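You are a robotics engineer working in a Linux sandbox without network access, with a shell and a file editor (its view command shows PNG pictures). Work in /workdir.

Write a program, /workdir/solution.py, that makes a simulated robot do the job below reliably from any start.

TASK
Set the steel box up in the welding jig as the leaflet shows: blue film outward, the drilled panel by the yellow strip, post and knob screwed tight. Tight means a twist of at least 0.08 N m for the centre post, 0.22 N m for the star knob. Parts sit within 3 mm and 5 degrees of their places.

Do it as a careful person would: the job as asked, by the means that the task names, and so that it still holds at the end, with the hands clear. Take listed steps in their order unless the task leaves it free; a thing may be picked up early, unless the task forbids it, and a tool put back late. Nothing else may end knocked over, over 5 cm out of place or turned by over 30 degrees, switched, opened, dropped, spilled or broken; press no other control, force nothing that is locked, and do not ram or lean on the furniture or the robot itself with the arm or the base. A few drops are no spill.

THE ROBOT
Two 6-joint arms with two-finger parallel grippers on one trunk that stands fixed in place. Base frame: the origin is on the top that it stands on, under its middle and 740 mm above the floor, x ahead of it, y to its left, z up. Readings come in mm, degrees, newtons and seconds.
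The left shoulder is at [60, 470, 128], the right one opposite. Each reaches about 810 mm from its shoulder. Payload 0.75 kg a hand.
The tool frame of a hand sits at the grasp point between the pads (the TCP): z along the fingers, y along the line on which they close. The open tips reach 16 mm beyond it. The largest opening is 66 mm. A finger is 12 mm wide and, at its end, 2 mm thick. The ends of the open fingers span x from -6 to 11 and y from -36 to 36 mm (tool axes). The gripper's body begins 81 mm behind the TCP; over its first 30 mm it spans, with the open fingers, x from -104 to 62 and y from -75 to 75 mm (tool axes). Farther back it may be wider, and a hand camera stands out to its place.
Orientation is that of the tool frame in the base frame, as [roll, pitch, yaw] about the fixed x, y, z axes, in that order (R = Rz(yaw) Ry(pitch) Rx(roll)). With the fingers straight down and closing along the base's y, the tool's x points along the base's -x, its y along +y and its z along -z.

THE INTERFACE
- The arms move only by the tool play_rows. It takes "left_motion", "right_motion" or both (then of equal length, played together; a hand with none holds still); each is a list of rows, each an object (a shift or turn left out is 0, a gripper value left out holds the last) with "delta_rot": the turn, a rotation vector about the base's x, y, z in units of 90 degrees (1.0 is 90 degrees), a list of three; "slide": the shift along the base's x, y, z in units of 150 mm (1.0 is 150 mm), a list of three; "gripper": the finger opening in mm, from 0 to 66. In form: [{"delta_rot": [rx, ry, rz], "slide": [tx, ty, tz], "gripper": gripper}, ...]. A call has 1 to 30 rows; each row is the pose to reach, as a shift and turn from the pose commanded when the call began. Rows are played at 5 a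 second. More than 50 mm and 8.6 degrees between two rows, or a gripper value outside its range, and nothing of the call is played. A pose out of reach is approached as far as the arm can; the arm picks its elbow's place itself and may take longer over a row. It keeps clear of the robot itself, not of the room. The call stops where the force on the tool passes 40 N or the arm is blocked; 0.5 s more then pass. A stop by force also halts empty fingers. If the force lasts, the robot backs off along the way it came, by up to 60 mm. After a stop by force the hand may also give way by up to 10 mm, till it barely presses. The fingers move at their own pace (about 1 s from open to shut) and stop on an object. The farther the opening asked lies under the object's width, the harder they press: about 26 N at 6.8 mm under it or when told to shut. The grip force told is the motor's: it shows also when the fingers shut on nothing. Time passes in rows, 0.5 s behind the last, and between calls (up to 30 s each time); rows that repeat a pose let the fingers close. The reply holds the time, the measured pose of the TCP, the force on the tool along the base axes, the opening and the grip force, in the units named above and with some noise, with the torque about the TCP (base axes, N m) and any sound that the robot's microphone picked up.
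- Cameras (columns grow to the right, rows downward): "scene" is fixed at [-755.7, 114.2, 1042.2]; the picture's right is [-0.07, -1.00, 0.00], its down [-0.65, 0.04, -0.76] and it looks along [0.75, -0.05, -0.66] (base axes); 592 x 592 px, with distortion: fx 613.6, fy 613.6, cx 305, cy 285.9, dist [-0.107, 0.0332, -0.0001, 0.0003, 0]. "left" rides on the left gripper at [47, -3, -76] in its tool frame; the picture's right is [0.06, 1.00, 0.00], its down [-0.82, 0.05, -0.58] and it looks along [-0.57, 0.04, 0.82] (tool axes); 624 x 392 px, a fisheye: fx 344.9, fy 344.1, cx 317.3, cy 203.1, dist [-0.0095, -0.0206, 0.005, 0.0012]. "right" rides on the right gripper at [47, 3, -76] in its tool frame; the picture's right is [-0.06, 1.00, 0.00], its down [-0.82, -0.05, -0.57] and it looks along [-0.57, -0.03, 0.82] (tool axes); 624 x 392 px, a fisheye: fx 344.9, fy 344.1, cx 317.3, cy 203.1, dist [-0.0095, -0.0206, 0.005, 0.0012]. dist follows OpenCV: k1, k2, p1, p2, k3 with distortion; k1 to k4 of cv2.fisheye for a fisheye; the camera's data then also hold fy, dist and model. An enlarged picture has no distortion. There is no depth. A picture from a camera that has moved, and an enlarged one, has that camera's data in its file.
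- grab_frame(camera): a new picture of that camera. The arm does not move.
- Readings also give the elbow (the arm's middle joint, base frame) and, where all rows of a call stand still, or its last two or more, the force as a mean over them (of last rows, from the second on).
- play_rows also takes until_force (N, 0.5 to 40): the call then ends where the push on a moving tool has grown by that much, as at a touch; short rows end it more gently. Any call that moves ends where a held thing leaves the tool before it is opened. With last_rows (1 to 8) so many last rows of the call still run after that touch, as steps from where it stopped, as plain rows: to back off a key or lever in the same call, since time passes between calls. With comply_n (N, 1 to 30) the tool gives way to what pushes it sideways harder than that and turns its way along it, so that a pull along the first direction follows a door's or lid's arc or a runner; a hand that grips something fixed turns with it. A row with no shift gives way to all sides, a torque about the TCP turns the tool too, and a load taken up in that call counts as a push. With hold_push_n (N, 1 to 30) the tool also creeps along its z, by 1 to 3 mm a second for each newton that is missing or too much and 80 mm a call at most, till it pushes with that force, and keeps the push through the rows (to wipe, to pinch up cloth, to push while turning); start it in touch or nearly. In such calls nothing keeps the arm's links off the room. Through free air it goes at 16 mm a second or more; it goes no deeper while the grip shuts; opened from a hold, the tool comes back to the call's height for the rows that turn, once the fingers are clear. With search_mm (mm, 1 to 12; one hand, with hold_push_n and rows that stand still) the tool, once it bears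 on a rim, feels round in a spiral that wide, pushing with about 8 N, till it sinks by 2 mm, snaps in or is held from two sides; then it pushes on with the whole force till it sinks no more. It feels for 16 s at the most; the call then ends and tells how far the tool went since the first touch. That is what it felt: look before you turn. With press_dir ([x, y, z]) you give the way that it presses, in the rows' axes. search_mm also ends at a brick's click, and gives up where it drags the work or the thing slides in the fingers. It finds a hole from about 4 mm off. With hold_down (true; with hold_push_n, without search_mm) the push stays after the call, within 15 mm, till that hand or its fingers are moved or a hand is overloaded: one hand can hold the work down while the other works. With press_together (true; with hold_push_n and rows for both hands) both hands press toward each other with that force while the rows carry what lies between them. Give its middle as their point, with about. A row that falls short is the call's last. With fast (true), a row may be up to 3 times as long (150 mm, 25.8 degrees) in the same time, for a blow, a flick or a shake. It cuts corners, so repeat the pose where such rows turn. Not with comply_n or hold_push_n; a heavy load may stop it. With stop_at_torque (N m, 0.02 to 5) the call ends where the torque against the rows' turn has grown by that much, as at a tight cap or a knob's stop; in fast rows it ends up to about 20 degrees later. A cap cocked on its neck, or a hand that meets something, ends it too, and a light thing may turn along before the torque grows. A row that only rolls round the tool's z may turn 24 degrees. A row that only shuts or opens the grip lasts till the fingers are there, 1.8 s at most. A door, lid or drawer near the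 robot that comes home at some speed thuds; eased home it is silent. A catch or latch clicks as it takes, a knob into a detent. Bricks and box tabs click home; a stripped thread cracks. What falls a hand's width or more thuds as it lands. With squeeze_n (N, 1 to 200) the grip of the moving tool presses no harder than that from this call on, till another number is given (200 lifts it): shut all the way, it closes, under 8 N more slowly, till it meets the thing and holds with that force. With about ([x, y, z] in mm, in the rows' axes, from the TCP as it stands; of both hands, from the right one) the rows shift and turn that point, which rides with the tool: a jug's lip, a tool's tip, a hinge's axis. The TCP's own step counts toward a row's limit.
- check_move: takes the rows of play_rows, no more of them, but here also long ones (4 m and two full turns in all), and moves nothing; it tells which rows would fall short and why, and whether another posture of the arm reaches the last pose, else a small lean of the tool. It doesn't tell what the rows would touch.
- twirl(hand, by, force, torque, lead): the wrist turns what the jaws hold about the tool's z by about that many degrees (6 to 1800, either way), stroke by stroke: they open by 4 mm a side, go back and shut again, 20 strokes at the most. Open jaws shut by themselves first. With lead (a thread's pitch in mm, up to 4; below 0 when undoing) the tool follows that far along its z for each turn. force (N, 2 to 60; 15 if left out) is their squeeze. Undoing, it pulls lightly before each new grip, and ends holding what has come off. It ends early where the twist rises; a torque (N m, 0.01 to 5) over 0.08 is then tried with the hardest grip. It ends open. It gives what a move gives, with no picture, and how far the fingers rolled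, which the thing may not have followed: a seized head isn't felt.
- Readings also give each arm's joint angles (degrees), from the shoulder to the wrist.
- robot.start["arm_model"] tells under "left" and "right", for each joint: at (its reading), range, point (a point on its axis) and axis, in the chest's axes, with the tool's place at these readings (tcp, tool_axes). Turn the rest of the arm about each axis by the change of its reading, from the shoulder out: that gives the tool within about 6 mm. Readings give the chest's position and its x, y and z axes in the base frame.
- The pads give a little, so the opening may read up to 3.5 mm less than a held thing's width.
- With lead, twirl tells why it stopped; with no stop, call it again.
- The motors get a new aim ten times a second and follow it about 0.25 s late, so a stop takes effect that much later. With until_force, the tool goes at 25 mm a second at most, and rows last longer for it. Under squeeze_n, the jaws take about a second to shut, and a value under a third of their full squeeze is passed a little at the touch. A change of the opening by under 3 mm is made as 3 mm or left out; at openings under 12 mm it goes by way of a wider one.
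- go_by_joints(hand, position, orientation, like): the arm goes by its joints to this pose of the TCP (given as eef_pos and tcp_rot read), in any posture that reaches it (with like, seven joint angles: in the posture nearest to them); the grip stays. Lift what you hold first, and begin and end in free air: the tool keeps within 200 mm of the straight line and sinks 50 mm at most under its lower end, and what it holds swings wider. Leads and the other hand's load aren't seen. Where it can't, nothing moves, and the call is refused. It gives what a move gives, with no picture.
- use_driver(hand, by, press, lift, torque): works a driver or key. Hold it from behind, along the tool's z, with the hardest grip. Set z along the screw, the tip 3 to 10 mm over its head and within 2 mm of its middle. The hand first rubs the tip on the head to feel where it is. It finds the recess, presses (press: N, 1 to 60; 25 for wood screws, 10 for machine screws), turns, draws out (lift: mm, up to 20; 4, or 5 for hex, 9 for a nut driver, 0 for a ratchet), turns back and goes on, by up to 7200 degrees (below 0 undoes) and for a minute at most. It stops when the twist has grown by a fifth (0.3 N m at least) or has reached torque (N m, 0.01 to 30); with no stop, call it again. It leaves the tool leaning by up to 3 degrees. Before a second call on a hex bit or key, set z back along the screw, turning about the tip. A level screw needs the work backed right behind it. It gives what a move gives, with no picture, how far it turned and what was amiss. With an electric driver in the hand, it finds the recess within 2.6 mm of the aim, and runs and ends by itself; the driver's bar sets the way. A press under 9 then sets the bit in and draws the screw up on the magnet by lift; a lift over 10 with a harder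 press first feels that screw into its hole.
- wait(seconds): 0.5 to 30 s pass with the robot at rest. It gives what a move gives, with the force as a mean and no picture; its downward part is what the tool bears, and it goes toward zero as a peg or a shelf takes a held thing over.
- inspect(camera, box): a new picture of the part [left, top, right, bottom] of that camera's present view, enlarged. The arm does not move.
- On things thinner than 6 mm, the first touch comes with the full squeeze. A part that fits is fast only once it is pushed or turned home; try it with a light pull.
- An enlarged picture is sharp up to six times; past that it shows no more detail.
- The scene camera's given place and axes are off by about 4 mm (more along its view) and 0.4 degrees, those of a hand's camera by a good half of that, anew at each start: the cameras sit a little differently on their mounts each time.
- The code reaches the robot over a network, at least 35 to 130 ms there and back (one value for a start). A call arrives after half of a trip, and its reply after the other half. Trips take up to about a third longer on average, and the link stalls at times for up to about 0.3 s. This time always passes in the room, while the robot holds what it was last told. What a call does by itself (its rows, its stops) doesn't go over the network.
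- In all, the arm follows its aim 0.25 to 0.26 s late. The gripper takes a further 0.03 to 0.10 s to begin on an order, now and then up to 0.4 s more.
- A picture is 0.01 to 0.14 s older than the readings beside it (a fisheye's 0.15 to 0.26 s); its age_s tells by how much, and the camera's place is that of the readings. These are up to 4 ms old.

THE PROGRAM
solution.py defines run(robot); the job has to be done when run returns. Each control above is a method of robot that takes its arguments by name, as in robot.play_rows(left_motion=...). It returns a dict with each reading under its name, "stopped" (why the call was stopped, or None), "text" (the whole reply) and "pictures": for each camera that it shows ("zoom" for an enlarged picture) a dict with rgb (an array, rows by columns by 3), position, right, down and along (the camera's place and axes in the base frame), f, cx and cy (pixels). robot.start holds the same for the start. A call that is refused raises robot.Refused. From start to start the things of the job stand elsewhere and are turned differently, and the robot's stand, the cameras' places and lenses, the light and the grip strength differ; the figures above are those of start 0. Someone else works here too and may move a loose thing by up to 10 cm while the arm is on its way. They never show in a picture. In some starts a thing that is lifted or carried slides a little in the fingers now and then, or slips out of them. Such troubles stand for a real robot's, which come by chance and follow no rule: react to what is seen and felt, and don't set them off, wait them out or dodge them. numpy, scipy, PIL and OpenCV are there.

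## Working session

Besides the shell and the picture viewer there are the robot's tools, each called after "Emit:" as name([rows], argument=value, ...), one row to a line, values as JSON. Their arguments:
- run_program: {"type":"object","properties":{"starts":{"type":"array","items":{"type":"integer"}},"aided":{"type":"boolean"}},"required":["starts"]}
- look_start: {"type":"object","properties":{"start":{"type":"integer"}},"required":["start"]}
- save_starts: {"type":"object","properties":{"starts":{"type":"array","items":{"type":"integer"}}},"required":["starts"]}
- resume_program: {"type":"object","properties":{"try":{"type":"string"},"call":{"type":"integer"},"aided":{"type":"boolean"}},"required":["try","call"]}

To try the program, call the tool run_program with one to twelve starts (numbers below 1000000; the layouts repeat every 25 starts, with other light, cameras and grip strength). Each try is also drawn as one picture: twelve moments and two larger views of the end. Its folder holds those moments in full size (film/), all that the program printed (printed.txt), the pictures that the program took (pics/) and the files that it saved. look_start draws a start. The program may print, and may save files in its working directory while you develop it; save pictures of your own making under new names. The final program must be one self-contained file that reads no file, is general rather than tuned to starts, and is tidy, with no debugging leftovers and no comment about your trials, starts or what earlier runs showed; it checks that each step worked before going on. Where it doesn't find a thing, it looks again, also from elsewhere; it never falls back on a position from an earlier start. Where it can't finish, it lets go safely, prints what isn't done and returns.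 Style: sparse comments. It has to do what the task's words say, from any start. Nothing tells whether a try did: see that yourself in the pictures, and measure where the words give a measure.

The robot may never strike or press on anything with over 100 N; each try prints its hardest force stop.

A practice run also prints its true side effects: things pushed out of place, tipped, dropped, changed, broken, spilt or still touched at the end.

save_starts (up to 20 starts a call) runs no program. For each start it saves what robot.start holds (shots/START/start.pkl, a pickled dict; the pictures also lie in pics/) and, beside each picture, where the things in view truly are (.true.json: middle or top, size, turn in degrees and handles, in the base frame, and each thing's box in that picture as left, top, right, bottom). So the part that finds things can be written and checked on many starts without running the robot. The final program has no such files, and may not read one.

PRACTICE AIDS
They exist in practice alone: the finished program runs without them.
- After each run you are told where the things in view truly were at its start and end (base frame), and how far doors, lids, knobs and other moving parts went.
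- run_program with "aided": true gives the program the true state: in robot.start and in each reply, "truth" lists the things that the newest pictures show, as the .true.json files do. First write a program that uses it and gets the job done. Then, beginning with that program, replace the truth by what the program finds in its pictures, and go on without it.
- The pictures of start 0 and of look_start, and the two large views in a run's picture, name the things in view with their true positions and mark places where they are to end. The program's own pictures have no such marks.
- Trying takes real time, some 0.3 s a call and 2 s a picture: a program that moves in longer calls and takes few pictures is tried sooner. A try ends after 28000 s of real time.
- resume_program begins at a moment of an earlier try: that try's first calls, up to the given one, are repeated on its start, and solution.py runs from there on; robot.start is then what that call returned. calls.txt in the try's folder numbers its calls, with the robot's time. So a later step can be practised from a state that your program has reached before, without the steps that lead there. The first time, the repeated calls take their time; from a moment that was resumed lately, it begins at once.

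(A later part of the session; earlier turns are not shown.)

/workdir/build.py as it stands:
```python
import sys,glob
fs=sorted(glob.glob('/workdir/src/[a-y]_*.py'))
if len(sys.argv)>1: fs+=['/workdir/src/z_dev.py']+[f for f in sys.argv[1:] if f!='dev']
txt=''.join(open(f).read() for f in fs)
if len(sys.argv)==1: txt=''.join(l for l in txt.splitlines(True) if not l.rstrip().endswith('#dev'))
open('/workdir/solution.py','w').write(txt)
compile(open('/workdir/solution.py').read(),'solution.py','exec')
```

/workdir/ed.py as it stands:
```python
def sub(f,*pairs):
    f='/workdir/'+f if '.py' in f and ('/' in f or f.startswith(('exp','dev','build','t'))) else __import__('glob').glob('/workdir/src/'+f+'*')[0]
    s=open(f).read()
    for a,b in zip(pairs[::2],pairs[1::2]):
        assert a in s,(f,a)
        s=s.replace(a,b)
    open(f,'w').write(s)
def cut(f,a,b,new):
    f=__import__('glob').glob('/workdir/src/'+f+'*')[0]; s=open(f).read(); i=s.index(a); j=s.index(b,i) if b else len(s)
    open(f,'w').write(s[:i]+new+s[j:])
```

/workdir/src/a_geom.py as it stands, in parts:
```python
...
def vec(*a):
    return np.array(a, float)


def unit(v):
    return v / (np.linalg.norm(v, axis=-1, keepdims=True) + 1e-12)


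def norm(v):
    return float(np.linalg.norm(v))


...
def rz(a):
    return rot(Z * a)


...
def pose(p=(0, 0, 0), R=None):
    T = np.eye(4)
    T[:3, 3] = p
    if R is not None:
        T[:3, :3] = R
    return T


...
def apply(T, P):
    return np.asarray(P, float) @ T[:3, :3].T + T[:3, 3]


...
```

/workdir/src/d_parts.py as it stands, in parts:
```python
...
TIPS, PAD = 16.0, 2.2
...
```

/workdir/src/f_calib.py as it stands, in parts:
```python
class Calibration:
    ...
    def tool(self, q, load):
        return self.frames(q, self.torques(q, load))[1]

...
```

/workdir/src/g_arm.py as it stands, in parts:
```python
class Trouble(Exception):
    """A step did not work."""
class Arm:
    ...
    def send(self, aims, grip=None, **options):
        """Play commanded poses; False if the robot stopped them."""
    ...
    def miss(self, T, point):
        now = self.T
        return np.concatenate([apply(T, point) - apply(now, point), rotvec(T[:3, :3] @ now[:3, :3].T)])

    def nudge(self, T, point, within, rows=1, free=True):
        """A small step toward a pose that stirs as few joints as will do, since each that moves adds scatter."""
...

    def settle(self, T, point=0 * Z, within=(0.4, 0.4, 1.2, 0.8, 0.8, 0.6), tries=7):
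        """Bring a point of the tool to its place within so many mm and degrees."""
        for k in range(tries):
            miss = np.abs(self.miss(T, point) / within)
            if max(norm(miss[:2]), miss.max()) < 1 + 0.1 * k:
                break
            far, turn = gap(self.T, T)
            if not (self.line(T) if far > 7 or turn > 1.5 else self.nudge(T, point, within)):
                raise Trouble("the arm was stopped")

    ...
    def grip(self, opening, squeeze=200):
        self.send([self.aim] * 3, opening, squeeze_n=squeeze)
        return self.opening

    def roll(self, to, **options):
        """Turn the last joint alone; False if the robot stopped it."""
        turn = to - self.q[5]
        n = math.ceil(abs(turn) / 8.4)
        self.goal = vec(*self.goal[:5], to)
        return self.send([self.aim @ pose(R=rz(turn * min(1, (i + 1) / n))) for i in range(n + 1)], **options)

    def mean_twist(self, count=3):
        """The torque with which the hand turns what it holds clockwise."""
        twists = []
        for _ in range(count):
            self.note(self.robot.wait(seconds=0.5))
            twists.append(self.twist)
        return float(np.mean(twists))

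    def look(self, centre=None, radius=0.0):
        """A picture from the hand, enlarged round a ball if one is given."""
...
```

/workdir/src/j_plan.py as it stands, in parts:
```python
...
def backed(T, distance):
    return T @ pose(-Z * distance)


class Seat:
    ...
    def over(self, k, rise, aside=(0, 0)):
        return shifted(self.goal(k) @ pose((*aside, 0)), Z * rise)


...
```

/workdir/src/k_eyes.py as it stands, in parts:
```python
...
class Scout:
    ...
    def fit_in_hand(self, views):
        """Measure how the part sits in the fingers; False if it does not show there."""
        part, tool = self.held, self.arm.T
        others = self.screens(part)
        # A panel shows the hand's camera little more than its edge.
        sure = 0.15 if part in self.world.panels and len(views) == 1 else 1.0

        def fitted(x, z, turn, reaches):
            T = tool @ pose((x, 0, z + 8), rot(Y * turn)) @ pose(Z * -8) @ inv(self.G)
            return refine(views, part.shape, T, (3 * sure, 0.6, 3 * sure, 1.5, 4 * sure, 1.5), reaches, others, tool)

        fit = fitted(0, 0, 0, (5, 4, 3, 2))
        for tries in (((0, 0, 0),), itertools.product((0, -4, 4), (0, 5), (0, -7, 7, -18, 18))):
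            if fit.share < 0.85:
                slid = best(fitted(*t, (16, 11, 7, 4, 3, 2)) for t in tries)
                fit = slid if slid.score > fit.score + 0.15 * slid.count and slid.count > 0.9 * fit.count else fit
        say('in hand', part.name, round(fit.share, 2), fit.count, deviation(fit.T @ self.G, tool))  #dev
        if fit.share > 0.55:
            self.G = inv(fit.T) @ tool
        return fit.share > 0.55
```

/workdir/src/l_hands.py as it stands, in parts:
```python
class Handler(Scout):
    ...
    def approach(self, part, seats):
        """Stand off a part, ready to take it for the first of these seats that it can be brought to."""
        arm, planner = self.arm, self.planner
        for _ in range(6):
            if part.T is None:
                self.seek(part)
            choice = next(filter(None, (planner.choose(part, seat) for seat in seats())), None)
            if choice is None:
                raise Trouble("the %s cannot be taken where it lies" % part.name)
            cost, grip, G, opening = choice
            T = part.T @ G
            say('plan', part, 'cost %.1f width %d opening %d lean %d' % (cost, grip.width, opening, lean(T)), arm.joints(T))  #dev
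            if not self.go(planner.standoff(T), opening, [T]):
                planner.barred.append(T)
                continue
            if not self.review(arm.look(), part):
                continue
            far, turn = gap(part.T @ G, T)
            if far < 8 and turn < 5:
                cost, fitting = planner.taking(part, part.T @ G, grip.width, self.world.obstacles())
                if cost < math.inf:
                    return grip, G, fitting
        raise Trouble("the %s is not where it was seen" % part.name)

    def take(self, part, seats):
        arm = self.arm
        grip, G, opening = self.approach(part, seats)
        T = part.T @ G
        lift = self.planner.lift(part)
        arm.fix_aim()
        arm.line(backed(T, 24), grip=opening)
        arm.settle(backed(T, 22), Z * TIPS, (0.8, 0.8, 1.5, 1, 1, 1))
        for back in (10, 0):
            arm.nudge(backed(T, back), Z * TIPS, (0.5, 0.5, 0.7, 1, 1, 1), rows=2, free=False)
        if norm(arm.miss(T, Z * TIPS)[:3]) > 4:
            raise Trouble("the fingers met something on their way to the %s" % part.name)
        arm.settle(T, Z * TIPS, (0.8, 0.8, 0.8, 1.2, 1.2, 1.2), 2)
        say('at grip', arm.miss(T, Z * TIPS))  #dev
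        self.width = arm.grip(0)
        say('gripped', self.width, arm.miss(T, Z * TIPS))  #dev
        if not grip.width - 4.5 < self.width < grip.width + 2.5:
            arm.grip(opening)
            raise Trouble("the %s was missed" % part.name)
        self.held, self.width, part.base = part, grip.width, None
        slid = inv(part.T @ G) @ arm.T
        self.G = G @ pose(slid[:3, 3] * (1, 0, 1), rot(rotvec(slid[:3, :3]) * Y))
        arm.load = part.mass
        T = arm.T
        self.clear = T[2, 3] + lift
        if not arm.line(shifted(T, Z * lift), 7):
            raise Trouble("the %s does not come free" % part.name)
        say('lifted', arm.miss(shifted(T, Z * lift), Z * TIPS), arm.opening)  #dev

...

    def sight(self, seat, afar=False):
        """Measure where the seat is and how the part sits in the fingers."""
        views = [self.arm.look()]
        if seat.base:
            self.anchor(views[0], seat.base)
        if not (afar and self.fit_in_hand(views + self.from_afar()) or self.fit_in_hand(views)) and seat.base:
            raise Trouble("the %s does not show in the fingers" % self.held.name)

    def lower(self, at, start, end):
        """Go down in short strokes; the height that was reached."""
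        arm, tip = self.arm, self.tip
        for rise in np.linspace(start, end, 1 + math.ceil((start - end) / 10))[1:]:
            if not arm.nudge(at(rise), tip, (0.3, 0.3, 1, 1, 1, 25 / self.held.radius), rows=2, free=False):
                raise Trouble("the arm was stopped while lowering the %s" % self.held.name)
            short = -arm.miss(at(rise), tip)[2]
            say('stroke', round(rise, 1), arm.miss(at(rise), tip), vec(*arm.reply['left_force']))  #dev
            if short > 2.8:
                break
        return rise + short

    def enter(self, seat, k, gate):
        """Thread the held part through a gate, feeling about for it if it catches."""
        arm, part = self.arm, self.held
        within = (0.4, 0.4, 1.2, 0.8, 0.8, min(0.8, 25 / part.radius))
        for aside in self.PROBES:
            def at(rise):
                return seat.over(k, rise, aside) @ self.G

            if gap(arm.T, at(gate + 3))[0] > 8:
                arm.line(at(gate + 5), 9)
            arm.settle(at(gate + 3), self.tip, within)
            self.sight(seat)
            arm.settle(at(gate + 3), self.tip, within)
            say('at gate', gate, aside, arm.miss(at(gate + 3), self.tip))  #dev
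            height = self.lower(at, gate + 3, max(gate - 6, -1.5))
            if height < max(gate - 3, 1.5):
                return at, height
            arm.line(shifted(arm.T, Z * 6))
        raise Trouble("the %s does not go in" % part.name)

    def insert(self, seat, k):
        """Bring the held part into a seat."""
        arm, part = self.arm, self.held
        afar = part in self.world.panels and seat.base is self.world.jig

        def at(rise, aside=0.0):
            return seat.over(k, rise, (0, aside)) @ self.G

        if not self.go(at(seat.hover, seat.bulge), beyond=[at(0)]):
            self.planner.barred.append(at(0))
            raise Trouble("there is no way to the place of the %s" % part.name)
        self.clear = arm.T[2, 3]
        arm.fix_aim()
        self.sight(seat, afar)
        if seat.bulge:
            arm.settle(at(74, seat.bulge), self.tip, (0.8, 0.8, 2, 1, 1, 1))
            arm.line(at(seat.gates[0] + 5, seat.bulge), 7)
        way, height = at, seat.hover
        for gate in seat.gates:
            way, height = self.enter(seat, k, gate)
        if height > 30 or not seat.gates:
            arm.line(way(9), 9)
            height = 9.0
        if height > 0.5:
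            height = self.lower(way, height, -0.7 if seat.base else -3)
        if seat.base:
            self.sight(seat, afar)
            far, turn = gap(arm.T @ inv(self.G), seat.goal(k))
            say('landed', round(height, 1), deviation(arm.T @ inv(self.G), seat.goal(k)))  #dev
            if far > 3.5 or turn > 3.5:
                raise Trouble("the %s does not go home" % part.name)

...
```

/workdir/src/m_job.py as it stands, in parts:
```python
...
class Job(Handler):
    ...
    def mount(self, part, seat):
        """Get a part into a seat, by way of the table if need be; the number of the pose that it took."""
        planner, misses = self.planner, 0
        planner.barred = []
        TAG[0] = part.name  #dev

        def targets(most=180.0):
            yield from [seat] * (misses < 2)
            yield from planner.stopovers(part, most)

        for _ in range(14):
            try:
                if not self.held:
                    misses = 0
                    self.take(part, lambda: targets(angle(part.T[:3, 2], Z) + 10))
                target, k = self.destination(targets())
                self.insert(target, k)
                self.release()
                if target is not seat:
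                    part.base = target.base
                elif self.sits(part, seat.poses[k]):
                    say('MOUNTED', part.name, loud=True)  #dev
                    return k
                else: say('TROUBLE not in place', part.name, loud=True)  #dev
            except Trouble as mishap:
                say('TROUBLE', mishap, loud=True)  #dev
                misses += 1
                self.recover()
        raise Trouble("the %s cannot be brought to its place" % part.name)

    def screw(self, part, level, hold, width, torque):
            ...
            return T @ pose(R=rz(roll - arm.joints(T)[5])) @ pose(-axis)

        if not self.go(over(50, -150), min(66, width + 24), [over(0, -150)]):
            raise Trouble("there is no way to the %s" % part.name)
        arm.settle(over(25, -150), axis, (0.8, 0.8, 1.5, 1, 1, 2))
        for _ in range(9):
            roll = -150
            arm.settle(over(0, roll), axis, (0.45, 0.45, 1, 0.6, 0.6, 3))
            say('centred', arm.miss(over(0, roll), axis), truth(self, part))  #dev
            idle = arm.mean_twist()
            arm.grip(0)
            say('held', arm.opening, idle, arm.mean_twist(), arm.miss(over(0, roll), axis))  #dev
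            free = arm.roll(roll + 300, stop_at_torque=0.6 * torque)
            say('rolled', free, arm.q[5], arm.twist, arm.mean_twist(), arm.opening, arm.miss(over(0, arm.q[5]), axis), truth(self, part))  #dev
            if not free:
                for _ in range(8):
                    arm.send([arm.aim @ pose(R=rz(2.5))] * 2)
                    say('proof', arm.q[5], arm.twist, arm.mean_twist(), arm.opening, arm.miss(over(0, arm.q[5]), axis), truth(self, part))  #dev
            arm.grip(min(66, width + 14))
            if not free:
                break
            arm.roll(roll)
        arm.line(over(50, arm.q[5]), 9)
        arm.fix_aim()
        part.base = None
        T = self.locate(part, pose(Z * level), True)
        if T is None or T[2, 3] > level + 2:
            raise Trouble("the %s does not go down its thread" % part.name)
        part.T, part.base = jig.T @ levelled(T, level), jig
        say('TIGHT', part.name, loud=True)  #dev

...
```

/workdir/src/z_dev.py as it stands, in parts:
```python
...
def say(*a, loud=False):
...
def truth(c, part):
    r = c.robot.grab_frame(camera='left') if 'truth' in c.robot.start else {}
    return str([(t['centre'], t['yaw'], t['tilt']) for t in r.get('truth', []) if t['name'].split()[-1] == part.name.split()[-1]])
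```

Emit:
run_program(starts=[0,1,2], aided=true)

```text
start 0: the program ran to its end; ended at 979 s after 811 calls; force stops 0; side effects: wj side front is still touched; picture: runs/025_start0/film.png
truly, at the start (base frame, mm): slotted block middle [422.0, 146.0, 14.0], turned -1.0 degrees; drilled side panel middle [454.0, 492.0, 45.0], turned -62.0 degrees; slotted block middle [344.0, 56.0, 14.0], turned -148.0 degrees; short side panel middle [413.0, 470.0, 45.0], turned -62.0 degrees; slotted block middle [92.0, 115.0, 14.0], turned 55.0 degrees; long side panel middle [495.0, 513.0, 45.0], turned -62.0 degrees; slotted block middle [214.0, 63.0, 14.0], turned -154.0 degrees; short side panel middle [373.0, 449.0, 45.0], turned -62.0 degrees; purge ring middle [659.0, 492.0, 7.0], turned 42.0 degrees; top cover middle [153.0, -81.0, 15.0], turned -31.0 degrees; thrust washer middle [778.0, 344.0, 5.0], turned 162.0 degrees; centre post middle [584.0, 421.0, 70.0], turned -106.0 degrees; star knob middle [528.0, 199.0, 12.0], turned 160.0 degrees; panel rack middle [434.0, 481.0, 14.0], turned -152.0 degrees; peg board middle [563.0, 349.0, 12.0], turned -106.0 degrees; leaflet middle [601.0, 101.0, 133.0], turned -137.0 degrees
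truly, at the end (base frame, mm): slotted block middle [359.0, 207.0, 30.0], turned 45.0 degrees; drilled side panel middle [285.0, 290.0, 102.0], turned -134.0 degrees; slotted block middle [270.0, 295.0, 30.0], turned -134.0 degrees; short side panel middle [414.0, 470.0, 45.0], turned -62.0 degrees; slotted block middle [253.0, 189.0, 30.0], turned -45.0 degrees; long side panel middle [495.0, 513.0, 45.0], turned -62.0 degrees; slotted block middle [377.0, 313.0, 30.0], turned 135.0 degrees; short side panel middle [373.0, 449.0, 45.0], turned -62.0 degrees; purge ring middle [315.0, 251.0, 23.0], turned 165.0 degrees; top cover middle [153.0, -81.0, 15.0], turned -31.0 degrees; thrust washer middle [778.0, 344.0, 5.0], turned 162.0 degrees; centre post middle [315.0, 251.0, 74.0], turned 125.0 degrees; star knob middle [528.0, 199.0, 12.0], turned 160.0 degrees; panel rack middle [434.0, 481.0, 14.0], turned -152.0 degrees; peg board middle [563.0, 349.0, 12.0], turned -106.0 degrees; leaflet middle [601.0, 101.0, 133.0], turned -137.0 degrees
56 v17 lost []
116 v22 MOUNTED centre post
272 v23 TIGHT centre post
324 v29 MOUNTED purge ring
355 v34 MOUNTED slotted block
385 v39 MOUNTED slotted block
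414 v44 MOUNTED slotted block
445 v49 MOUNTED slotted block
495 v56 TROUBLE the drilled panel does not go home
511 v62 TROUBLE the drilled panel does not go home
603 v74 TROUBLE the drilled panel does not go home
625 v80 TROUBLE the drilled panel does not go home
653 v84 TROUBLE the drilled panel does not go home
699 v89 TROUBLE the drilled panel does not come free
842 v128 TROUBLE the drilled panel does not go home
860 v134 TROUBLE the drilled panel does not go home
889 v138 TROUBLE the drilled panel does not go home
951 v148 TROUBLE the drilled panel does not go home
975 v154 TROUBLE the drilled panel does not go home
Not finished: the drilled panel cannot be brought to its place

start 1: the program ran to its end; ended at 1347 s after 1091 calls; force stops 0; side effects: wj side back is still touched; picture: runs/025_start1/film.png
truly, at the start (base frame, mm): slotted block middle [187.0, 156.0, 14.0], turned 118.0 degrees; drilled side panel middle [518.0, 503.0, 45.0], turned -38.0 degrees; slotted block middle [357.0, 157.0, 14.0], turned 110.0 degrees; short side panel middle [490.0, 466.0, 45.0], turned -38.0 degrees; slotted block middle [457.0, 232.0, 14.0], turned 146.0 degrees; long side panel middle [547.0, 539.0, 45.0], turned -38.0 degrees; slotted block middle [86.0, 54.0, 14.0], turned -88.0 degrees; short side panel middle [462.0, 430.0, 45.0], turned -38.0 degrees; purge ring middle [668.0, 338.0, 7.0], turned 56.0 degrees; top cover middle [254.0, -26.0, 15.0], turned 135.0 degrees; thrust washer middle [707.0, 671.0, 5.0], turned 132.0 degrees; centre post middle [696.0, 479.0, 70.0], turned -139.0 degrees; star knob middle [538.0, 365.0, 15.0], turned 174.0 degrees; panel rack middle [504.0, 484.0, 14.0], turned -128.0 degrees; peg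 board middle [639.0, 430.0, 12.0], turned -139.0 degrees
truly, at the end (base frame, mm): slotted block middle [377.0, 384.0, 30.0], turned 135.0 degrees; drilled side panel middle [279.0, 358.0, 56.0], turned -134.0 degrees; slotted block middle [359.0, 278.0, 30.0], turned 46.0 degrees; short side panel middle [490.0, 467.0, 45.0], turned -38.0 degrees; slotted block middle [270.0, 366.0, 30.0], turned -134.0 degrees; long side panel middle [523.0, 502.0, 139.0], turned -39.0 degrees; slotted block middle [253.0, 260.0, 30.0], turned -45.0 degrees; short side panel middle [462.0, 431.0, 45.0], turned -38.0 degrees; purge ring middle [314.0, 321.0, 23.0], turned -34.0 degrees; top cover middle [254.0, -26.0, 15.0], turned 135.0 degrees; thrust washer middle [707.0, 671.0, 5.0], turned 132.0 degrees; centre post middle [315.0, 322.0, 74.0], turned -79.0 degrees; star knob middle [538.0, 365.0, 15.0], turned 174.0 degrees; panel rack middle [505.0, 485.0, 14.0], turned -128.0 degrees; peg board middle [640.0, 430.0, 12.0], turned -139.0 degrees; leaflet middle [544.0, 93.0, 133.0], turned -135.0 degrees
56 v17 lost []
110 v22 MOUNTED centre post
283 v23 TIGHT centre post
338 v29 MOUNTED purge ring
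404 v36 MOUNTED slotted block
442 v41 MOUNTED slotted block
479 v46 MOUNTED slotted block
494 v47 TROUBLE the fingers met something on their way to the slotted block
532 v52 MOUNTED slotted block
563 v58 TROUBLE the drilled panel does not go home
581 v64 TROUBLE the drilled panel does not go home
699 v77 TROUBLE the drilled panel does not go home
714 v83 TROUBLE the drilled panel does not go home
788 v94 MOUNTED drilled panel
831 v100 TROUBLE the long panel does not go home
862 v106 TROUBLE the long panel does not go home
894 v110 TROUBLE the long panel does not go home
993 v118 TROUBLE the long panel does not go in
1096 v126 TROUBLE the long panel does not go in
1136 v131 TROUBLE the long panel does not go home
1164 v135 TROUBLE the long panel does not go home
1186 v139 TROUBLE the long panel does not go home
1205 v143 TROUBLE the long panel does not go home
1226 v147 TROUBLE the long panel does not go home
1296 v157 TROUBLE the long panel does not go home
1317 v163 TROUBLE the long panel does not go home
1342 v167 TROUBLE the long panel does not go home
Not finished: the long panel cannot be brought to its place

start 2: the program ran to its end; ended at 1594 s after 1241 calls; force stops 0; side effects: wj side left is still touched; picture: runs/025_start2/film.png
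truly, at the start (base frame, mm): slotted block middle [143.0, 144.0, 14.0], turned 154.0 degrees; drilled side panel middle [471.0, 532.0, 45.0], turned -51.0 degrees; slotted block middle [143.0, 330.0, 14.0], turned -62.0 degrees; short side panel middle [435.0, 503.0, 45.0], turned -51.0 degrees; slotted block middle [350.0, 53.0, 14.0], turned 105.0 degrees; long side panel middle [507.0, 561.0, 45.0], turned -51.0 degrees; slotted block middle [256.0, 4.0, 14.0], turned -145.0 degrees; short side panel middle [399.0, 474.0, 45.0], turned -51.0 degrees; purge ring middle [597.0, 296.0, 19.0], turned 17.0 degrees; top cover middle [151.0, -164.0, 15.0], turned 131.0 degrees; thrust washer middle [706.0, 468.0, 5.0], turned 83.0 degrees; centre post middle [636.0, 364.0, 70.0], turned -133.0 degrees; star knob middle [517.0, 197.0, 12.0], turned 18.0 degrees; panel rack middle [453.0, 517.0, 14.0], turned -141.0 degrees; peg board middle [585.0, 309.0, 12.0], turned -133.0 degrees
truly, at the end (base frame, mm): slotted block middle [376.0, 313.0, 30.0], turned 136.0 degrees; drilled side panel middle [279.0, 287.0, 56.0], turned -134.0 degrees; slotted block middle [253.0, 189.0, 30.0], turned -45.0 degrees; short side panel middle [435.0, 504.0, 45.0], turned -51.0 degrees; slotted block middle [359.0, 207.0, 30.0], turned 45.0 degrees; long side panel middle [350.0, 215.0, 56.0], turned 45.0 degrees; slotted block middle [270.0, 295.0, 30.0], turned -134.0 degrees; short side panel middle [394.0, 483.0, 148.0], turned 130.0 degrees; purge ring middle [315.0, 251.0, 23.0], turned -150.0 degrees; top cover middle [151.0, -164.0, 15.0], turned 131.0 degrees; thrust washer middle [706.0, 468.0, 5.0], turned 83.0 degrees; centre post middle [315.0, 251.0, 74.0],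 turned 93.0 degrees; star knob middle [517.0, 197.0, 12.0], turned 18.0 degrees; panel rack middle [452.0, 518.0, 14.0], turned -141.0 degrees; peg board middle [585.0, 309.0, 12.0], turned -133.0 degrees
57 v17 lost []
125 v23 MOUNTED centre post
303 v24 TIGHT centre post
372 v31 MOUNTED purge ring
401 v35 TROUBLE the slotted block does not go home
419 v40 MOUNTED slotted block
466 v46 MOUNTED slotted block
472 v47 TROUBLE the arm was stopped
501 v51 TROUBLE the slotted block does not go home
522 v57 MOUNTED slotted block
558 v62 MOUNTED slotted block
589 v68 TROUBLE the drilled panel does not go home
616 v74 TROUBLE the drilled panel does not go home
657 v80 TROUBLE the drilled panel does not go home
736 v94 TROUBLE the drilled panel does not go home
762 v101 MOUNTED drilled panel
801 v107 TROUBLE the long panel does not go home
828 v113 TROUBLE the long panel does not go home
925 v125 TROUBLE the long panel does not go home
950 v131 TROUBLE the long panel does not go home
977 v135 TROUBLE the long panel does not go home
1005 v139 TROUBLE the long panel does not go home
1080 v149 TROUBLE the long panel does not go home
1117 v156 MOUNTED long panel
1138 v157 TROUBLE the short panel does not come free
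1198 v166 TROUBLE the short panel does not go home
1228 v172 TROUBLE the short panel does not go home
1252 v176 TROUBLE the short panel does not go home
1300 v181 TROUBLE the short panel does not go home
1342 v186 TROUBLE the short panel does not come free
1400 v195 TROUBLE the short panel does not go home
1434 v201 TROUBLE the short panel does not go home
1511 v211 TROUBLE the short panel does not go home
1547 v217 TROUBLE the short panel does not go home
1573 v221 TROUBLE the short panel does not go home
1588 v225 TROUBLE the short panel does not go home
Not finished: the short panel cannot be brought to its place
```

```bash
cd /workdir && grep -E "centred|held|rolled|proof|REPLY" runs/025_start0/say.txt | cut -c1-200 | head -30; awk '$1>=445 && $1<=530' runs/025_start0/say.txt | cut -c1-170
```

```text
122 v22 centred [0.3 -0.3 -0.4 -0.3 -0.5 0.1] [([315.0, 251.0, 78.0], 120.0, 0)]
130 v22 held 14.80 -0.00 0.02 [-0.3 -0.3 -0.7 -0.0 -0.3 -0.0]
143 v22 rolled True 149.21 0.10 0.10 14.80 [-0.1 0.0 0.6 -0.1 -0.4 -0.1] [([315.0, 251.0, 77.0], -178.0, 0)]
154 v22 centred [-0.1 0.3 -0.4 -0.1 -0.4 0.3] [([315.0, 251.0, 77.0], -178.0, 0)]
162 v22 held 14.80 -0.02 0.02 [-0.6 0.4 -0.6 0.1 -0.3 0.1]
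175 v22 rolled True 149.66 0.10 0.06 14.80 [-0.9 0.0 0.2 -0.1 -0.3 -0.2] [([315.0, 251.0, 76.0], -117.0, 0)]
186 v22 centred [-0.4 -0.1 -0.3 -0.3 -0.4 0.5] [([315.0, 251.0, 76.0], -117.0, 0)]
194 v22 held 14.80 -0.01 -0.02 [-0.2 -0.3 -0.4 -0.3 -0.5 0.4]
207 v22 rolled True 149.16 0.07 0.07 14.80 [0.0 0.0 0.5 -0.2 -0.4 -0.1] [([315.0, 251.0, 75.0], -54.0, 0)]
218 v22 centred [0.2 0.1 -0.2 -0.2 -0.5 0.6] [([315.0, 251.0, 75.0], -54.0, 0)]
226 v22 held 14.80 -0.02 -0.09 [-0.6 0.6 -0.4 -0.0 -0.2 0.5]
232 v22 REPLY stopped in row 23 (left hand): the torque grew by the amount asked; the commanded pose is now the measured one stopped in row 23 (left hand): the torque grew by the amount asked; the com
235 v22 rolled False 31.94 -0.14 -0.15 14.80 [-0.1 -0.6 0.4 -0.5 -0.3 0.1] [([315.0, 251.0, 74.0], 122.0, 0)]
239 v22 proof 33.63 0.17 0.14 14.80 [-0.2 -0.5 0.4 -0.2 -0.3 -0.1] [([315.0, 251.0, 74.0], 121.0, 0)]
243 v22 proof 35.53 0.23 0.20 14.80 [-0.1 -0.5 0.4 -0.2 -0.3 -0.1] [([315.0, 251.0, 74.0], 119.0, 0)]
247 v22 proof 38.14 0.27 0.23 14.50 [-0.3 -0.6 0.4 -0.3 -0.2 0.0] [([315.0, 251.0, 74.0], 119.0, 0)]
251 v22 proof 40.49 0.20 0.20 14.80 [-0.3 -0.6 0.4 -0.3 -0.3 -0.0] [([315.0, 251.0, 74.0], 119.0, 0)]
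255 v22 proof 43.27 0.21 0.20 14.80 [-0.3 -0.7 0.4 -0.3 -0.2 -0.0] [([315.0, 251.0, 74.0], 119.0, 0)]
259 v22 proof 45.87 0.22 0.15 14.80 [-0.3 -1.0 0.4 -0.4 -0.3 -0.0] [([315.0, 251.0, 74.0], 119.0, 0)]
264 v22 proof 48.20 0.21 0.17 14.80 [-0.4 -1.3 0.1 -0.4 -0.2 0.1] [([315.0, 251.0, 74.0], 119.0, 0)]
268 v22 proof 50.89 0.12 0.10 14.80 [-0.5 -1.6 0.1 -0.5 -0.3 -0.0] [([315.0, 251.0, 74.0], 120.0, 0)]
699 v89 REPLY stopped in row 5 (left hand): the held thing left the tool; the commanded pose is now the measured one stopped in row 5 (left hand): the held thing left the tool; the commanded pose is n
445 v49 anchor 0.90 894 [0.7 0.3 0.6 -0.1 -0.0 -0.0]
445 v49 check slotted block 0.93 216 [-0.8 -0.3 -0.8 0.0 0.1 0.4]
445 v49 MOUNTED slotted block
445 v49 plan drilled panel(449,494,45.0 t0 y118) cost 0.9 width 2 opening 18 lean 0 [4.0 22.8 92.7 -0.8 63.2 -111.3]
445 v49 go 2
448 v50 rack 0.87 649 [-0.3 0.0 0.1 0.0 0.1 0.1]
448 v50 review drilled panel(449,494,45.1 t0 y118) 1.00 95 [-0.3 -0.0 -0.0 0.0 -0.0 -0.0]
457 v50 at grip [-0.2 0.3 0.2 0.4 -1.0 0.0]
458 v50 gripped 1.50 [-0.3 0.3 0.3 0.4 -1.0 -0.1]
460 v50 lifted [0.1 -0.5 -0.7 -0.1 -0.3 -0.2] 1.50
460 v50 go 3
465 v51 anchor 0.81 939 [0.3 -0.4 0.0 0.0 0.0 -0.0]
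465 v52 afar 0.87 1646 [-1.9 2.8 -3.9 0.0 -0.0 0.0]
465 v52 in hand drilled panel 0.95 384 [-0.4 0.3 -0.1 0.3 0.1 0.2]
469 v53 anchor 0.79 810 [0.3 -0.1 0.1 0.1 0.0 -0.2]
469 v53 in hand drilled panel 0.92 84 [-6.5 -0.1 0.3 0.0 18.0 0.3]
478 v53 at gate 23 0 0 [-1.2 2.1 -1.9 -0.2 -0.4 -0.2]
479 v53 stroke 17.00 [-7.7 -1.5 -6.7 -1.6 -0.3 -0.4] [0.6 5.7 13.9]
485 v54 anchor 0.86 916 [0.5 -0.3 0.1 0.0 -0.0 -0.2]
485 v54 in hand drilled panel 0.90 85 [-5.0 -0.1 0.0 -0.1 7.2 -0.1]
492 v54 at gate 23 0 0 [-0.1 -0.0 -1.5 -1.1 -0.6 -0.3]
493 v54 stroke 17.00 [-0.4 -0.9 -0.3 -2.6 -1.3 -0.0] [-0.9 2.1 0.9]
494 v54 stroke 8.30 [-0.9 -1.6 0.0 -3.7 -1.9 -0.2] [-0.5 2.7 0.6]
495 v54 stroke -0.70 [-2.8 -1.7 -5.3 -4.2 -2.0 -0.1] [-2.4 5.8 13.4]
495 v55 anchor 0.76 755 [0.7 0.0 -0.1 -0.1 -0.1 -0.3]
495 v56 afar 0.84 1019 [0.5 0.5 -0.8 -0.2 -0.3 0.1]
495 v56 in hand drilled panel 0.91 274 [6.8 -0.3 0.9 -0.2 -2.8 0.1]
495 v56 landed 4.60 [0.9 -0.3 1.4 4.4 -4.5 0.1]
495 v56 TROUBLE the drilled panel does not go home
497 v56 recover 1.50 True
499 v57 in hand drilled panel 0.91 80 [0.0 0.3 0.1 0.0 0.0 0.1]
499 v57 go 1
501 v58 anchor 0.84 1020 [0.6 -0.2 -0.0 -0.0 0.0 -0.0]
501 v59 afar 0.89 1453 [-0.9 1.8 -2.6 -0.1 -0.2 -0.1]
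501 v59 in hand drilled panel 0.91 318 [0.3 -0.1 -0.2 0.3 0.6 -0.3]
506 v60 anchor 0.85 933 [0.8 -0.1 -0.0 0.1 0.0 0.0]
506 v60 in hand drilled panel 0.89 79 [-0.1 -0.0 -0.1 -0.1 -0.3 -0.2]
508 v60 at gate 23 0 0 [-0.2 0.2 -0.4 -0.7 -0.5 -0.1]
509 v60 stroke 17.00 [-0.3 -0.5 -0.6 -1.9 -1.2 -0.0] [-1.6 1.9 -1.5]
510 v60 stroke 8.50 [-0.8 0.0 -1.2 -2.7 -1.6 -0.3] [-2.2 3.1 -0.2]
511 v60 stroke -0.70 [-1.7 -0.1 -5.4 -3.5 -1.9 -0.1] [-3.6 4.5 11.9]
511 v61 anchor 0.80 811 [0.7 -0.2 -0.3 -0.1 -0.1 -0.3]
511 v62 afar 0.88 1148 [0.5 0.7 -0.6 -0.2 -0.3 0.1]
511 v62 in hand drilled panel 0.94 288 [1.7 0.0 5.3 -0.5 0.8 0.1]
511 v62 landed 4.70 [0.4 -0.2 -0.6 4.2 -0.4 0.6]
511 v62 TROUBLE the drilled panel does not go home
513 v62 recover 1.50 True
515 v63 in hand drilled panel 0.85 71 [-0.0 -0.1 -0.0 0.0 0.1 -0.1]
515 v63 go 2
521 v64 anchor 0.93 361 [0.4 0.9 -0.9 0.0 0.0 -0.1]
521 v64 in hand drilled panel 0.76 64 [-0.0 0.1 -0.1 -0.1 0.3 -0.3]
530 v65 anchor 0.88 463 [-0.3 -0.3 0.6 0.1 0.2 0.4]
530 v65 in hand drilled panel 0.84 71 [-0.1 -0.0 -0.2 0.1 0.2 -0.0]
```

```bash
cd /workdir && awk '$1>=372 && $1<=402' runs/025_start2/say.txt | cut -c1-150; echo; awk '$1>=479 && $1<=510' runs/025_start1/say.txt | cut -c1-150;  grep -E "centred|rolled|proof" runs/025_start[12]/say.txt | cut -c20-200 | sed 's/\[.*\] \[(/[(/' ; python3 - <<'E'
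import json
t=json.load(open('/workdir/shots/0/pics/000_scene.true.json'))
t=t if isinstance(t,list) else t.get('things',t)
for x in t:
    if 'post' in str(x) or 'knob' in str(x): print(x)
E
```

```text
372 v31 anchor 0.87 636 [0.3 0.6 0.0 -0.0 0.0 -0.1]
372 v31 check purge ring 0.99 135 [1.2 0.7 -0.7 0.1 -0.7 -0.0]
372 v31 MOUNTED purge ring
372 v31 plan slotted block(152,148,13.0 t0 y-25) cost 3.3 width 18 opening 34 lean 29 [-64.1 35.4 90.1 -20.6 80.9 -29.4]
372 v31 go 2
379 v32 review slotted block(152,148,13.0 t0 y-25) 0.99 200 [-0.0 0.1 0.3 0.1 0.3 -0.2]
386 v32 at grip [0.0 0.8 -0.3 0.3 0.8 0.3]
387 v32 gripped 17.10 [0.1 0.8 -0.4 0.2 0.7 0.3]
389 v32 lifted [1.3 -0.9 1.2 -0.4 -0.4 -0.0] 17.10
389 v32 go 3
394 v33 anchor 0.82 621 [0.4 -0.3 -0.1 -0.3 -0.1 -0.1]
394 v33 in hand slotted block 0.97 171 [-1.4 0.1 1.6 0.5 -0.3 -0.1]
396 v34 anchor 0.82 505 [0.0 0.2 -0.3 -0.3 -0.0 0.1]
396 v34 in hand slotted block 0.97 172 [0.1 0.0 0.0 0.0 0.1 -0.0]
399 v34 at gate 16 0 0 [0.2 -0.3 -0.6 -0.1 -0.5 0.1]
400 v34 stroke 10.00 [-0.1 0.2 -2.3 -0.4 -0.7 -0.2] [-1.7 1.7 -0.4]
401 v34 stroke 5.80 [-0.3 0.1 -3.2 -0.5 -0.9 -0.1] [-0.5 0.2 -0.2]
401 v35 anchor 0.77 356 [0.1 0.0 -0.2 -0.3 -0.1 -0.1]
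401 v35 in hand slotted block 0.97 171 [-0.0 -0.0 -0.1 0.0 -0.1 0.0]
401 v35 landed 9.00 [0.2 0.1 9.0 -0.3 0.9 0.3]
401 v35 TROUBLE the slotted block does not go home

479 v46 anchor 0.89 728 [-0.8 1.0 0.3 -0.2 -0.1 -0.0]
479 v46 check slotted block 0.98 226 [0.7 -0.2 -0.8 0.1 -0.1 0.3]
479 v46 MOUNTED slotted block
479 v46 plan slotted block(450,230,12.6 t0 y-34) cost 3.1 width 56 opening 66 lean 15 [-25.8 40.7 77.6 -16.4 63.1 -74.3]
479 v46 go 1
486 v47 review slotted block(450,230,12.6 t0 y-34) 1.00 222 [-1.2 -0.8 -0.2 0.0 0.0 -0.0]
486 v47 review star knob(525,359,21.6 t41 y-53) 0.95 74 [0.2 1.2 -9.1 6.6 1.0 0.8]
494 v47 TROUBLE the fingers met something on their way to the slotted block
494 v47 recover 66.00 False
497 v47 plan slotted block(449,230,12.4 t0 y-34) cost 3.1 width 56 opening 66 lean 15 [-25.9 40.6 78.0 -16.4 62.9 -74.3]
497 v47 go 1
499 v48 review slotted block(449,230,12.4 t0 y-34) 1.00 222 [-0.4 0.0 0.3 0.0 -0.0 -0.0]
505 v48 at grip [-0.7 -0.4 0.6 -0.0 -0.0 0.0]
506 v48 gripped 55.40 [-0.3 -0.6 0.4 -0.1 0.3 -0.2]
508 v48 lifted [-0.5 0.8 0.3 0.3 0.3 0.1] 55.40
508 v48 go 3
.txt:123 v22 centred [([315.0, 322.0, 78.0], -78.0, 0)]
.txt:144 v22 rolled True 149.22 0.04 0.08 14.60 [([315.0, 322.0, 77.0], -17.0, 0)]
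.txt:155 v22 centred [([315.0, 322.0, 77.0], -17.0, 0)]
.txt:176 v22 rolled True 149.44 0.07 0.09 14.60 [([315.0, 322.0, 76.0], 43.0, 0)]
.txt:194 v22 centred [([315.0, 322.0, 76.0], 43.0, 0)]
.txt:216 v22 rolled True 149.59 0.03 0.01 14.60 [([315.0, 322.0, 75.0], 104.0, 0)]
.txt:227 v22 centred [([315.0, 322.0, 75.0], 104.0, 0)]
.txt:246 v22 rolled False 27.50 -0.17 -0.16 14.60 [([315.0, 322.0, 74.0], -70.0, 0)]
.txt:250 v22 proof 28.55 0.22 0.17 14.60 [([315.0, 322.0, 74.0], -71.0, 0)]
.txt:254 v22 proof 30.95 0.21 0.18 14.60 [([315.0, 322.0, 74.0], -73.0, 0)]
.txt:258 v22 proof 33.35 0.21 0.16 14.60 [([315.0, 322.0, 74.0], -75.0, 0)]
.txt:262 v22 proof 36.13 0.19 0.15 14.60 [([315.0, 322.0, 74.0], -77.0, 0)]
.txt:266 v22 proof 38.41 0.20 0.18 14.60 [([315.0, 322.0, 74.0], -79.0, 0)]
.txt:271 v22 proof 40.80 0.21 0.21 14.60 [([315.0, 322.0, 74.0], -79.0, 0)]
.txt:275 v22 proof 43.49 0.20 0.18 14.60 [([315.0, 322.0, 74.0], -79.0, 0)]
.txt:279 v22 proof 45.81 0.24 0.22 14.60 [([315.0, 322.0, 74.0], -79.0, 0)]
.txt:141 v23 centred [([315.0, 251.0, 78.0], 93.0, 0)]
.txt:164 v23 rolled True 149.61 0.07 0.04 14.40 [([315.0, 251.0, 77.0], 154.0, 0)]
.txt:176 v23 centred [([315.0, 251.0, 77.0], 154.0, 0)]
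.txt:199 v23 rolled True 149.30 0.08 0.09 14.40 [([315.0, 251.0, 76.0], -146.0, 0)]
.txt:209 v23 centred [([315.0, 251.0, 76.0], -146.0, 0)]
.txt:232 v23 rolled True 149.92 0.04 0.03 14.80 [([315.0, 251.0, 75.0], -85.0, 0)]
.txt:247 v23 centred [([315.0, 251.0, 75.0], -85.0, 0)]
.txt:266 v23 rolled False 32.49 -0.11 -0.15 14.80 [([315.0, 251.0, 74.0], 99.0, 0)]
.txt:270 v23 proof 33.65 0.24 0.17 14.80 [([315.0, 251.0, 74.0], 99.0, 0)]
.txt:274 v23 proof 36.38 0.23 0.20 14.80 [([315.0, 251.0, 74.0], 98.0, 0)]
.txt:278 v23 proof 38.48 0.22 0.19 14.80 [([315.0, 251.0, 74.0], 96.0, 0)]
.txt:282 v23 proof 41.34 0.17 0.18 14.80 [([315.0, 251.0, 74.0], 93.0, 0)]
.txt:287 v23 proof 43.65 0.29 0.22 14.40 [([315.0, 251.0, 74.0], 93.0, 0)]
.txt:291 v23 proof 46.69 0.15 0.13 14.40 [([315.0, 251.0, 74.0], 93.0, 0)]
.txt:295 v23 proof 49.00 0.20 0.19 14.80 [([315.0, 251.0, 74.0], 93.0, 0)]
.txt:299 v23 proof 51.40 0.21 0.16 14.40 [([315.0, 251.0, 74.0], 93.0, 0)]
{'name': 'centre post', 'centre': [584.0, 421.0, 70.0], 'size': [16.0, 16.0, 116.0], 'yaw': -106.0, 'tilt': 0, 'foot_top_z': [12.0, 129.0], 'box': [153, 219, 163, 256]}
{'name': 'star knob', 'centre': [528.0, 199.0, 12.0], 'size': [40.0, 36.0, 24.0], 'yaw': 160.0, 'tilt': 180, 'foot_top_z': [0.0, 24.0], 'box': [234, 259, 249, 272]}
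```

```bash
cd /workdir
python3 - <<'E'
from ed import *
sub('g_arm','''    def settle(self''','''    def creep(self, T, point, within):
        """A short stroke toward a pose; how far the point fell behind, as it does when it meets something."""
        start = apply(self.T, point)
        if not self.nudge(T, point, within, rows=2, free=False):
            raise Trouble("the arm was stopped")
        meant = apply(self.model.tool(self.goal, self.load), point)
        return (meant - apply(self.T, point)) @ unit(meant - start)

    def settle(self''')
cut('l_hands','    def lower(','    def enter(','''    def lower(self, at, end):
        """Go down in short strokes to a height, or till the part bears on something; the height that was reached."""
        arm, tip = self.arm, self.tip
        height = -arm.miss(at(0), tip)[2]
        for _ in range(8):
            step = (height - end) / max(1, math.ceil((height - end) / 10))
            lag = arm.creep(at(height - step), tip, (0.45, 0.45, 0.8, 0.5, 0.5, 25 / self.held.radius))
            say('stroke', round(height - step, 1), round(lag, 1), arm.miss(at(height - step), tip), vec(*arm.reply['left_force']))  #dev
            height = -arm.miss(at(0), tip)[2]
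            if lag > 2.8 or height < end + 2:
                break
        return height

''')
sub('l_hands','''height = self.lower(at, gate + 3, max(gate - 6, -1.5))''','''height = self.lower(at, max(gate - 6, -1))''',
'''self.lower(way, height, -0.7 if seat.base else -3)''','''self.lower(way, -1 if seat.base else -3)''',
'''            arm.nudge(backed(T, back), Z * TIPS, (0.5, 0.5, 0.7, 1, 1, 1), rows=2, free=False)
        if norm(arm.miss(T, Z * TIPS)[:3]) > 4:
            raise Trouble("the fingers met something on their way to the %s" % part.name)
''','''            if arm.creep(backed(T, back), Z * TIPS, (0.5, 0.5, 0.5, 0.8, 0.8, 1)) > 3.8:
                raise Trouble("the fingers met something on their way to the %s" % part.name)
''','''    def sight(self, seat, afar=False):''','''    def sight(self, seat):''','''        views = [self.arm.look()]
        if seat.base:''','''        views, afar = [self.arm.look()], self.held in self.world.panels and seat.base is self.world.jig
        if seat.base:''','''        afar = part in self.world.panels and seat.base is self.world.jig
''','','self.sight(seat, afar)','self.sight(seat)')
sub('k_eyes','''            if fit.share < 0.85:
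                slid''','''            if fit.share < 0.85 and sure == 1:
                slid''')
sub('m_job','''            if not free:
                for _ in range(8):
                    arm.send([arm.aim @ pose(R=rz(2.5))] * 2)
                    say('proof', arm.q[5], arm.twist, arm.mean_twist(), arm.opening, arm.miss(over(0, arm.q[5]), axis), truth(self, part))  #dev
            arm.grip(min(66, width + 14))
''','''            if not free:
                for limit in (0.1, 0.1, 0.14, 0.18, 0.25) if width < 20 else (0.2, 0.25, 0.3, 0.35, 0.4):
                    went = arm.send([arm.aim @ pose(R=rz(1.0 * k + 1)) for k in range(20)], stop_at_torque=limit)
                    say('proof', limit, went, arm.q[5], arm.twist, arm.mean_twist(1), arm.opening, arm.miss(over(0, arm.q[5]), axis), truth(self, part))  #dev
            arm.grip(min(66, width + 14))
            if not free:
                say('opened', truth(self, part))
                for sign in (1, -1):
                    arm.send([arm.aim @ pose(R=rz(sign * k)) for k in range(8)])
                    say('stiction', arm.twist, arm.mean_twist())
''','''            idle = arm.mean_twist()
            arm.grip(0)
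            say('held', arm.opening, idle, arm.mean_twist(), arm.miss(over(0, roll), axis))  #dev
''','''            arm.grip(0)
''','''            say('centred', arm.miss(over(0, roll), axis), truth(self, part))  #dev
''','''            say('centred', arm.miss(over(0, roll), axis), _ or truth(self, part))  #dev
''','''arm.twist, arm.mean_twist(), arm.opening, arm.miss(over(0, arm.q[5]), axis), truth(self, part))  #dev
            if not free''','''arm.twist, arm.opening, arm.miss(over(0, arm.q[5]), axis), free or truth(self, part))  #dev
            if not free''','for _ in range(14):','for _ in range(6):')
E
python3 build.py dev
```

```text
(no output)
```

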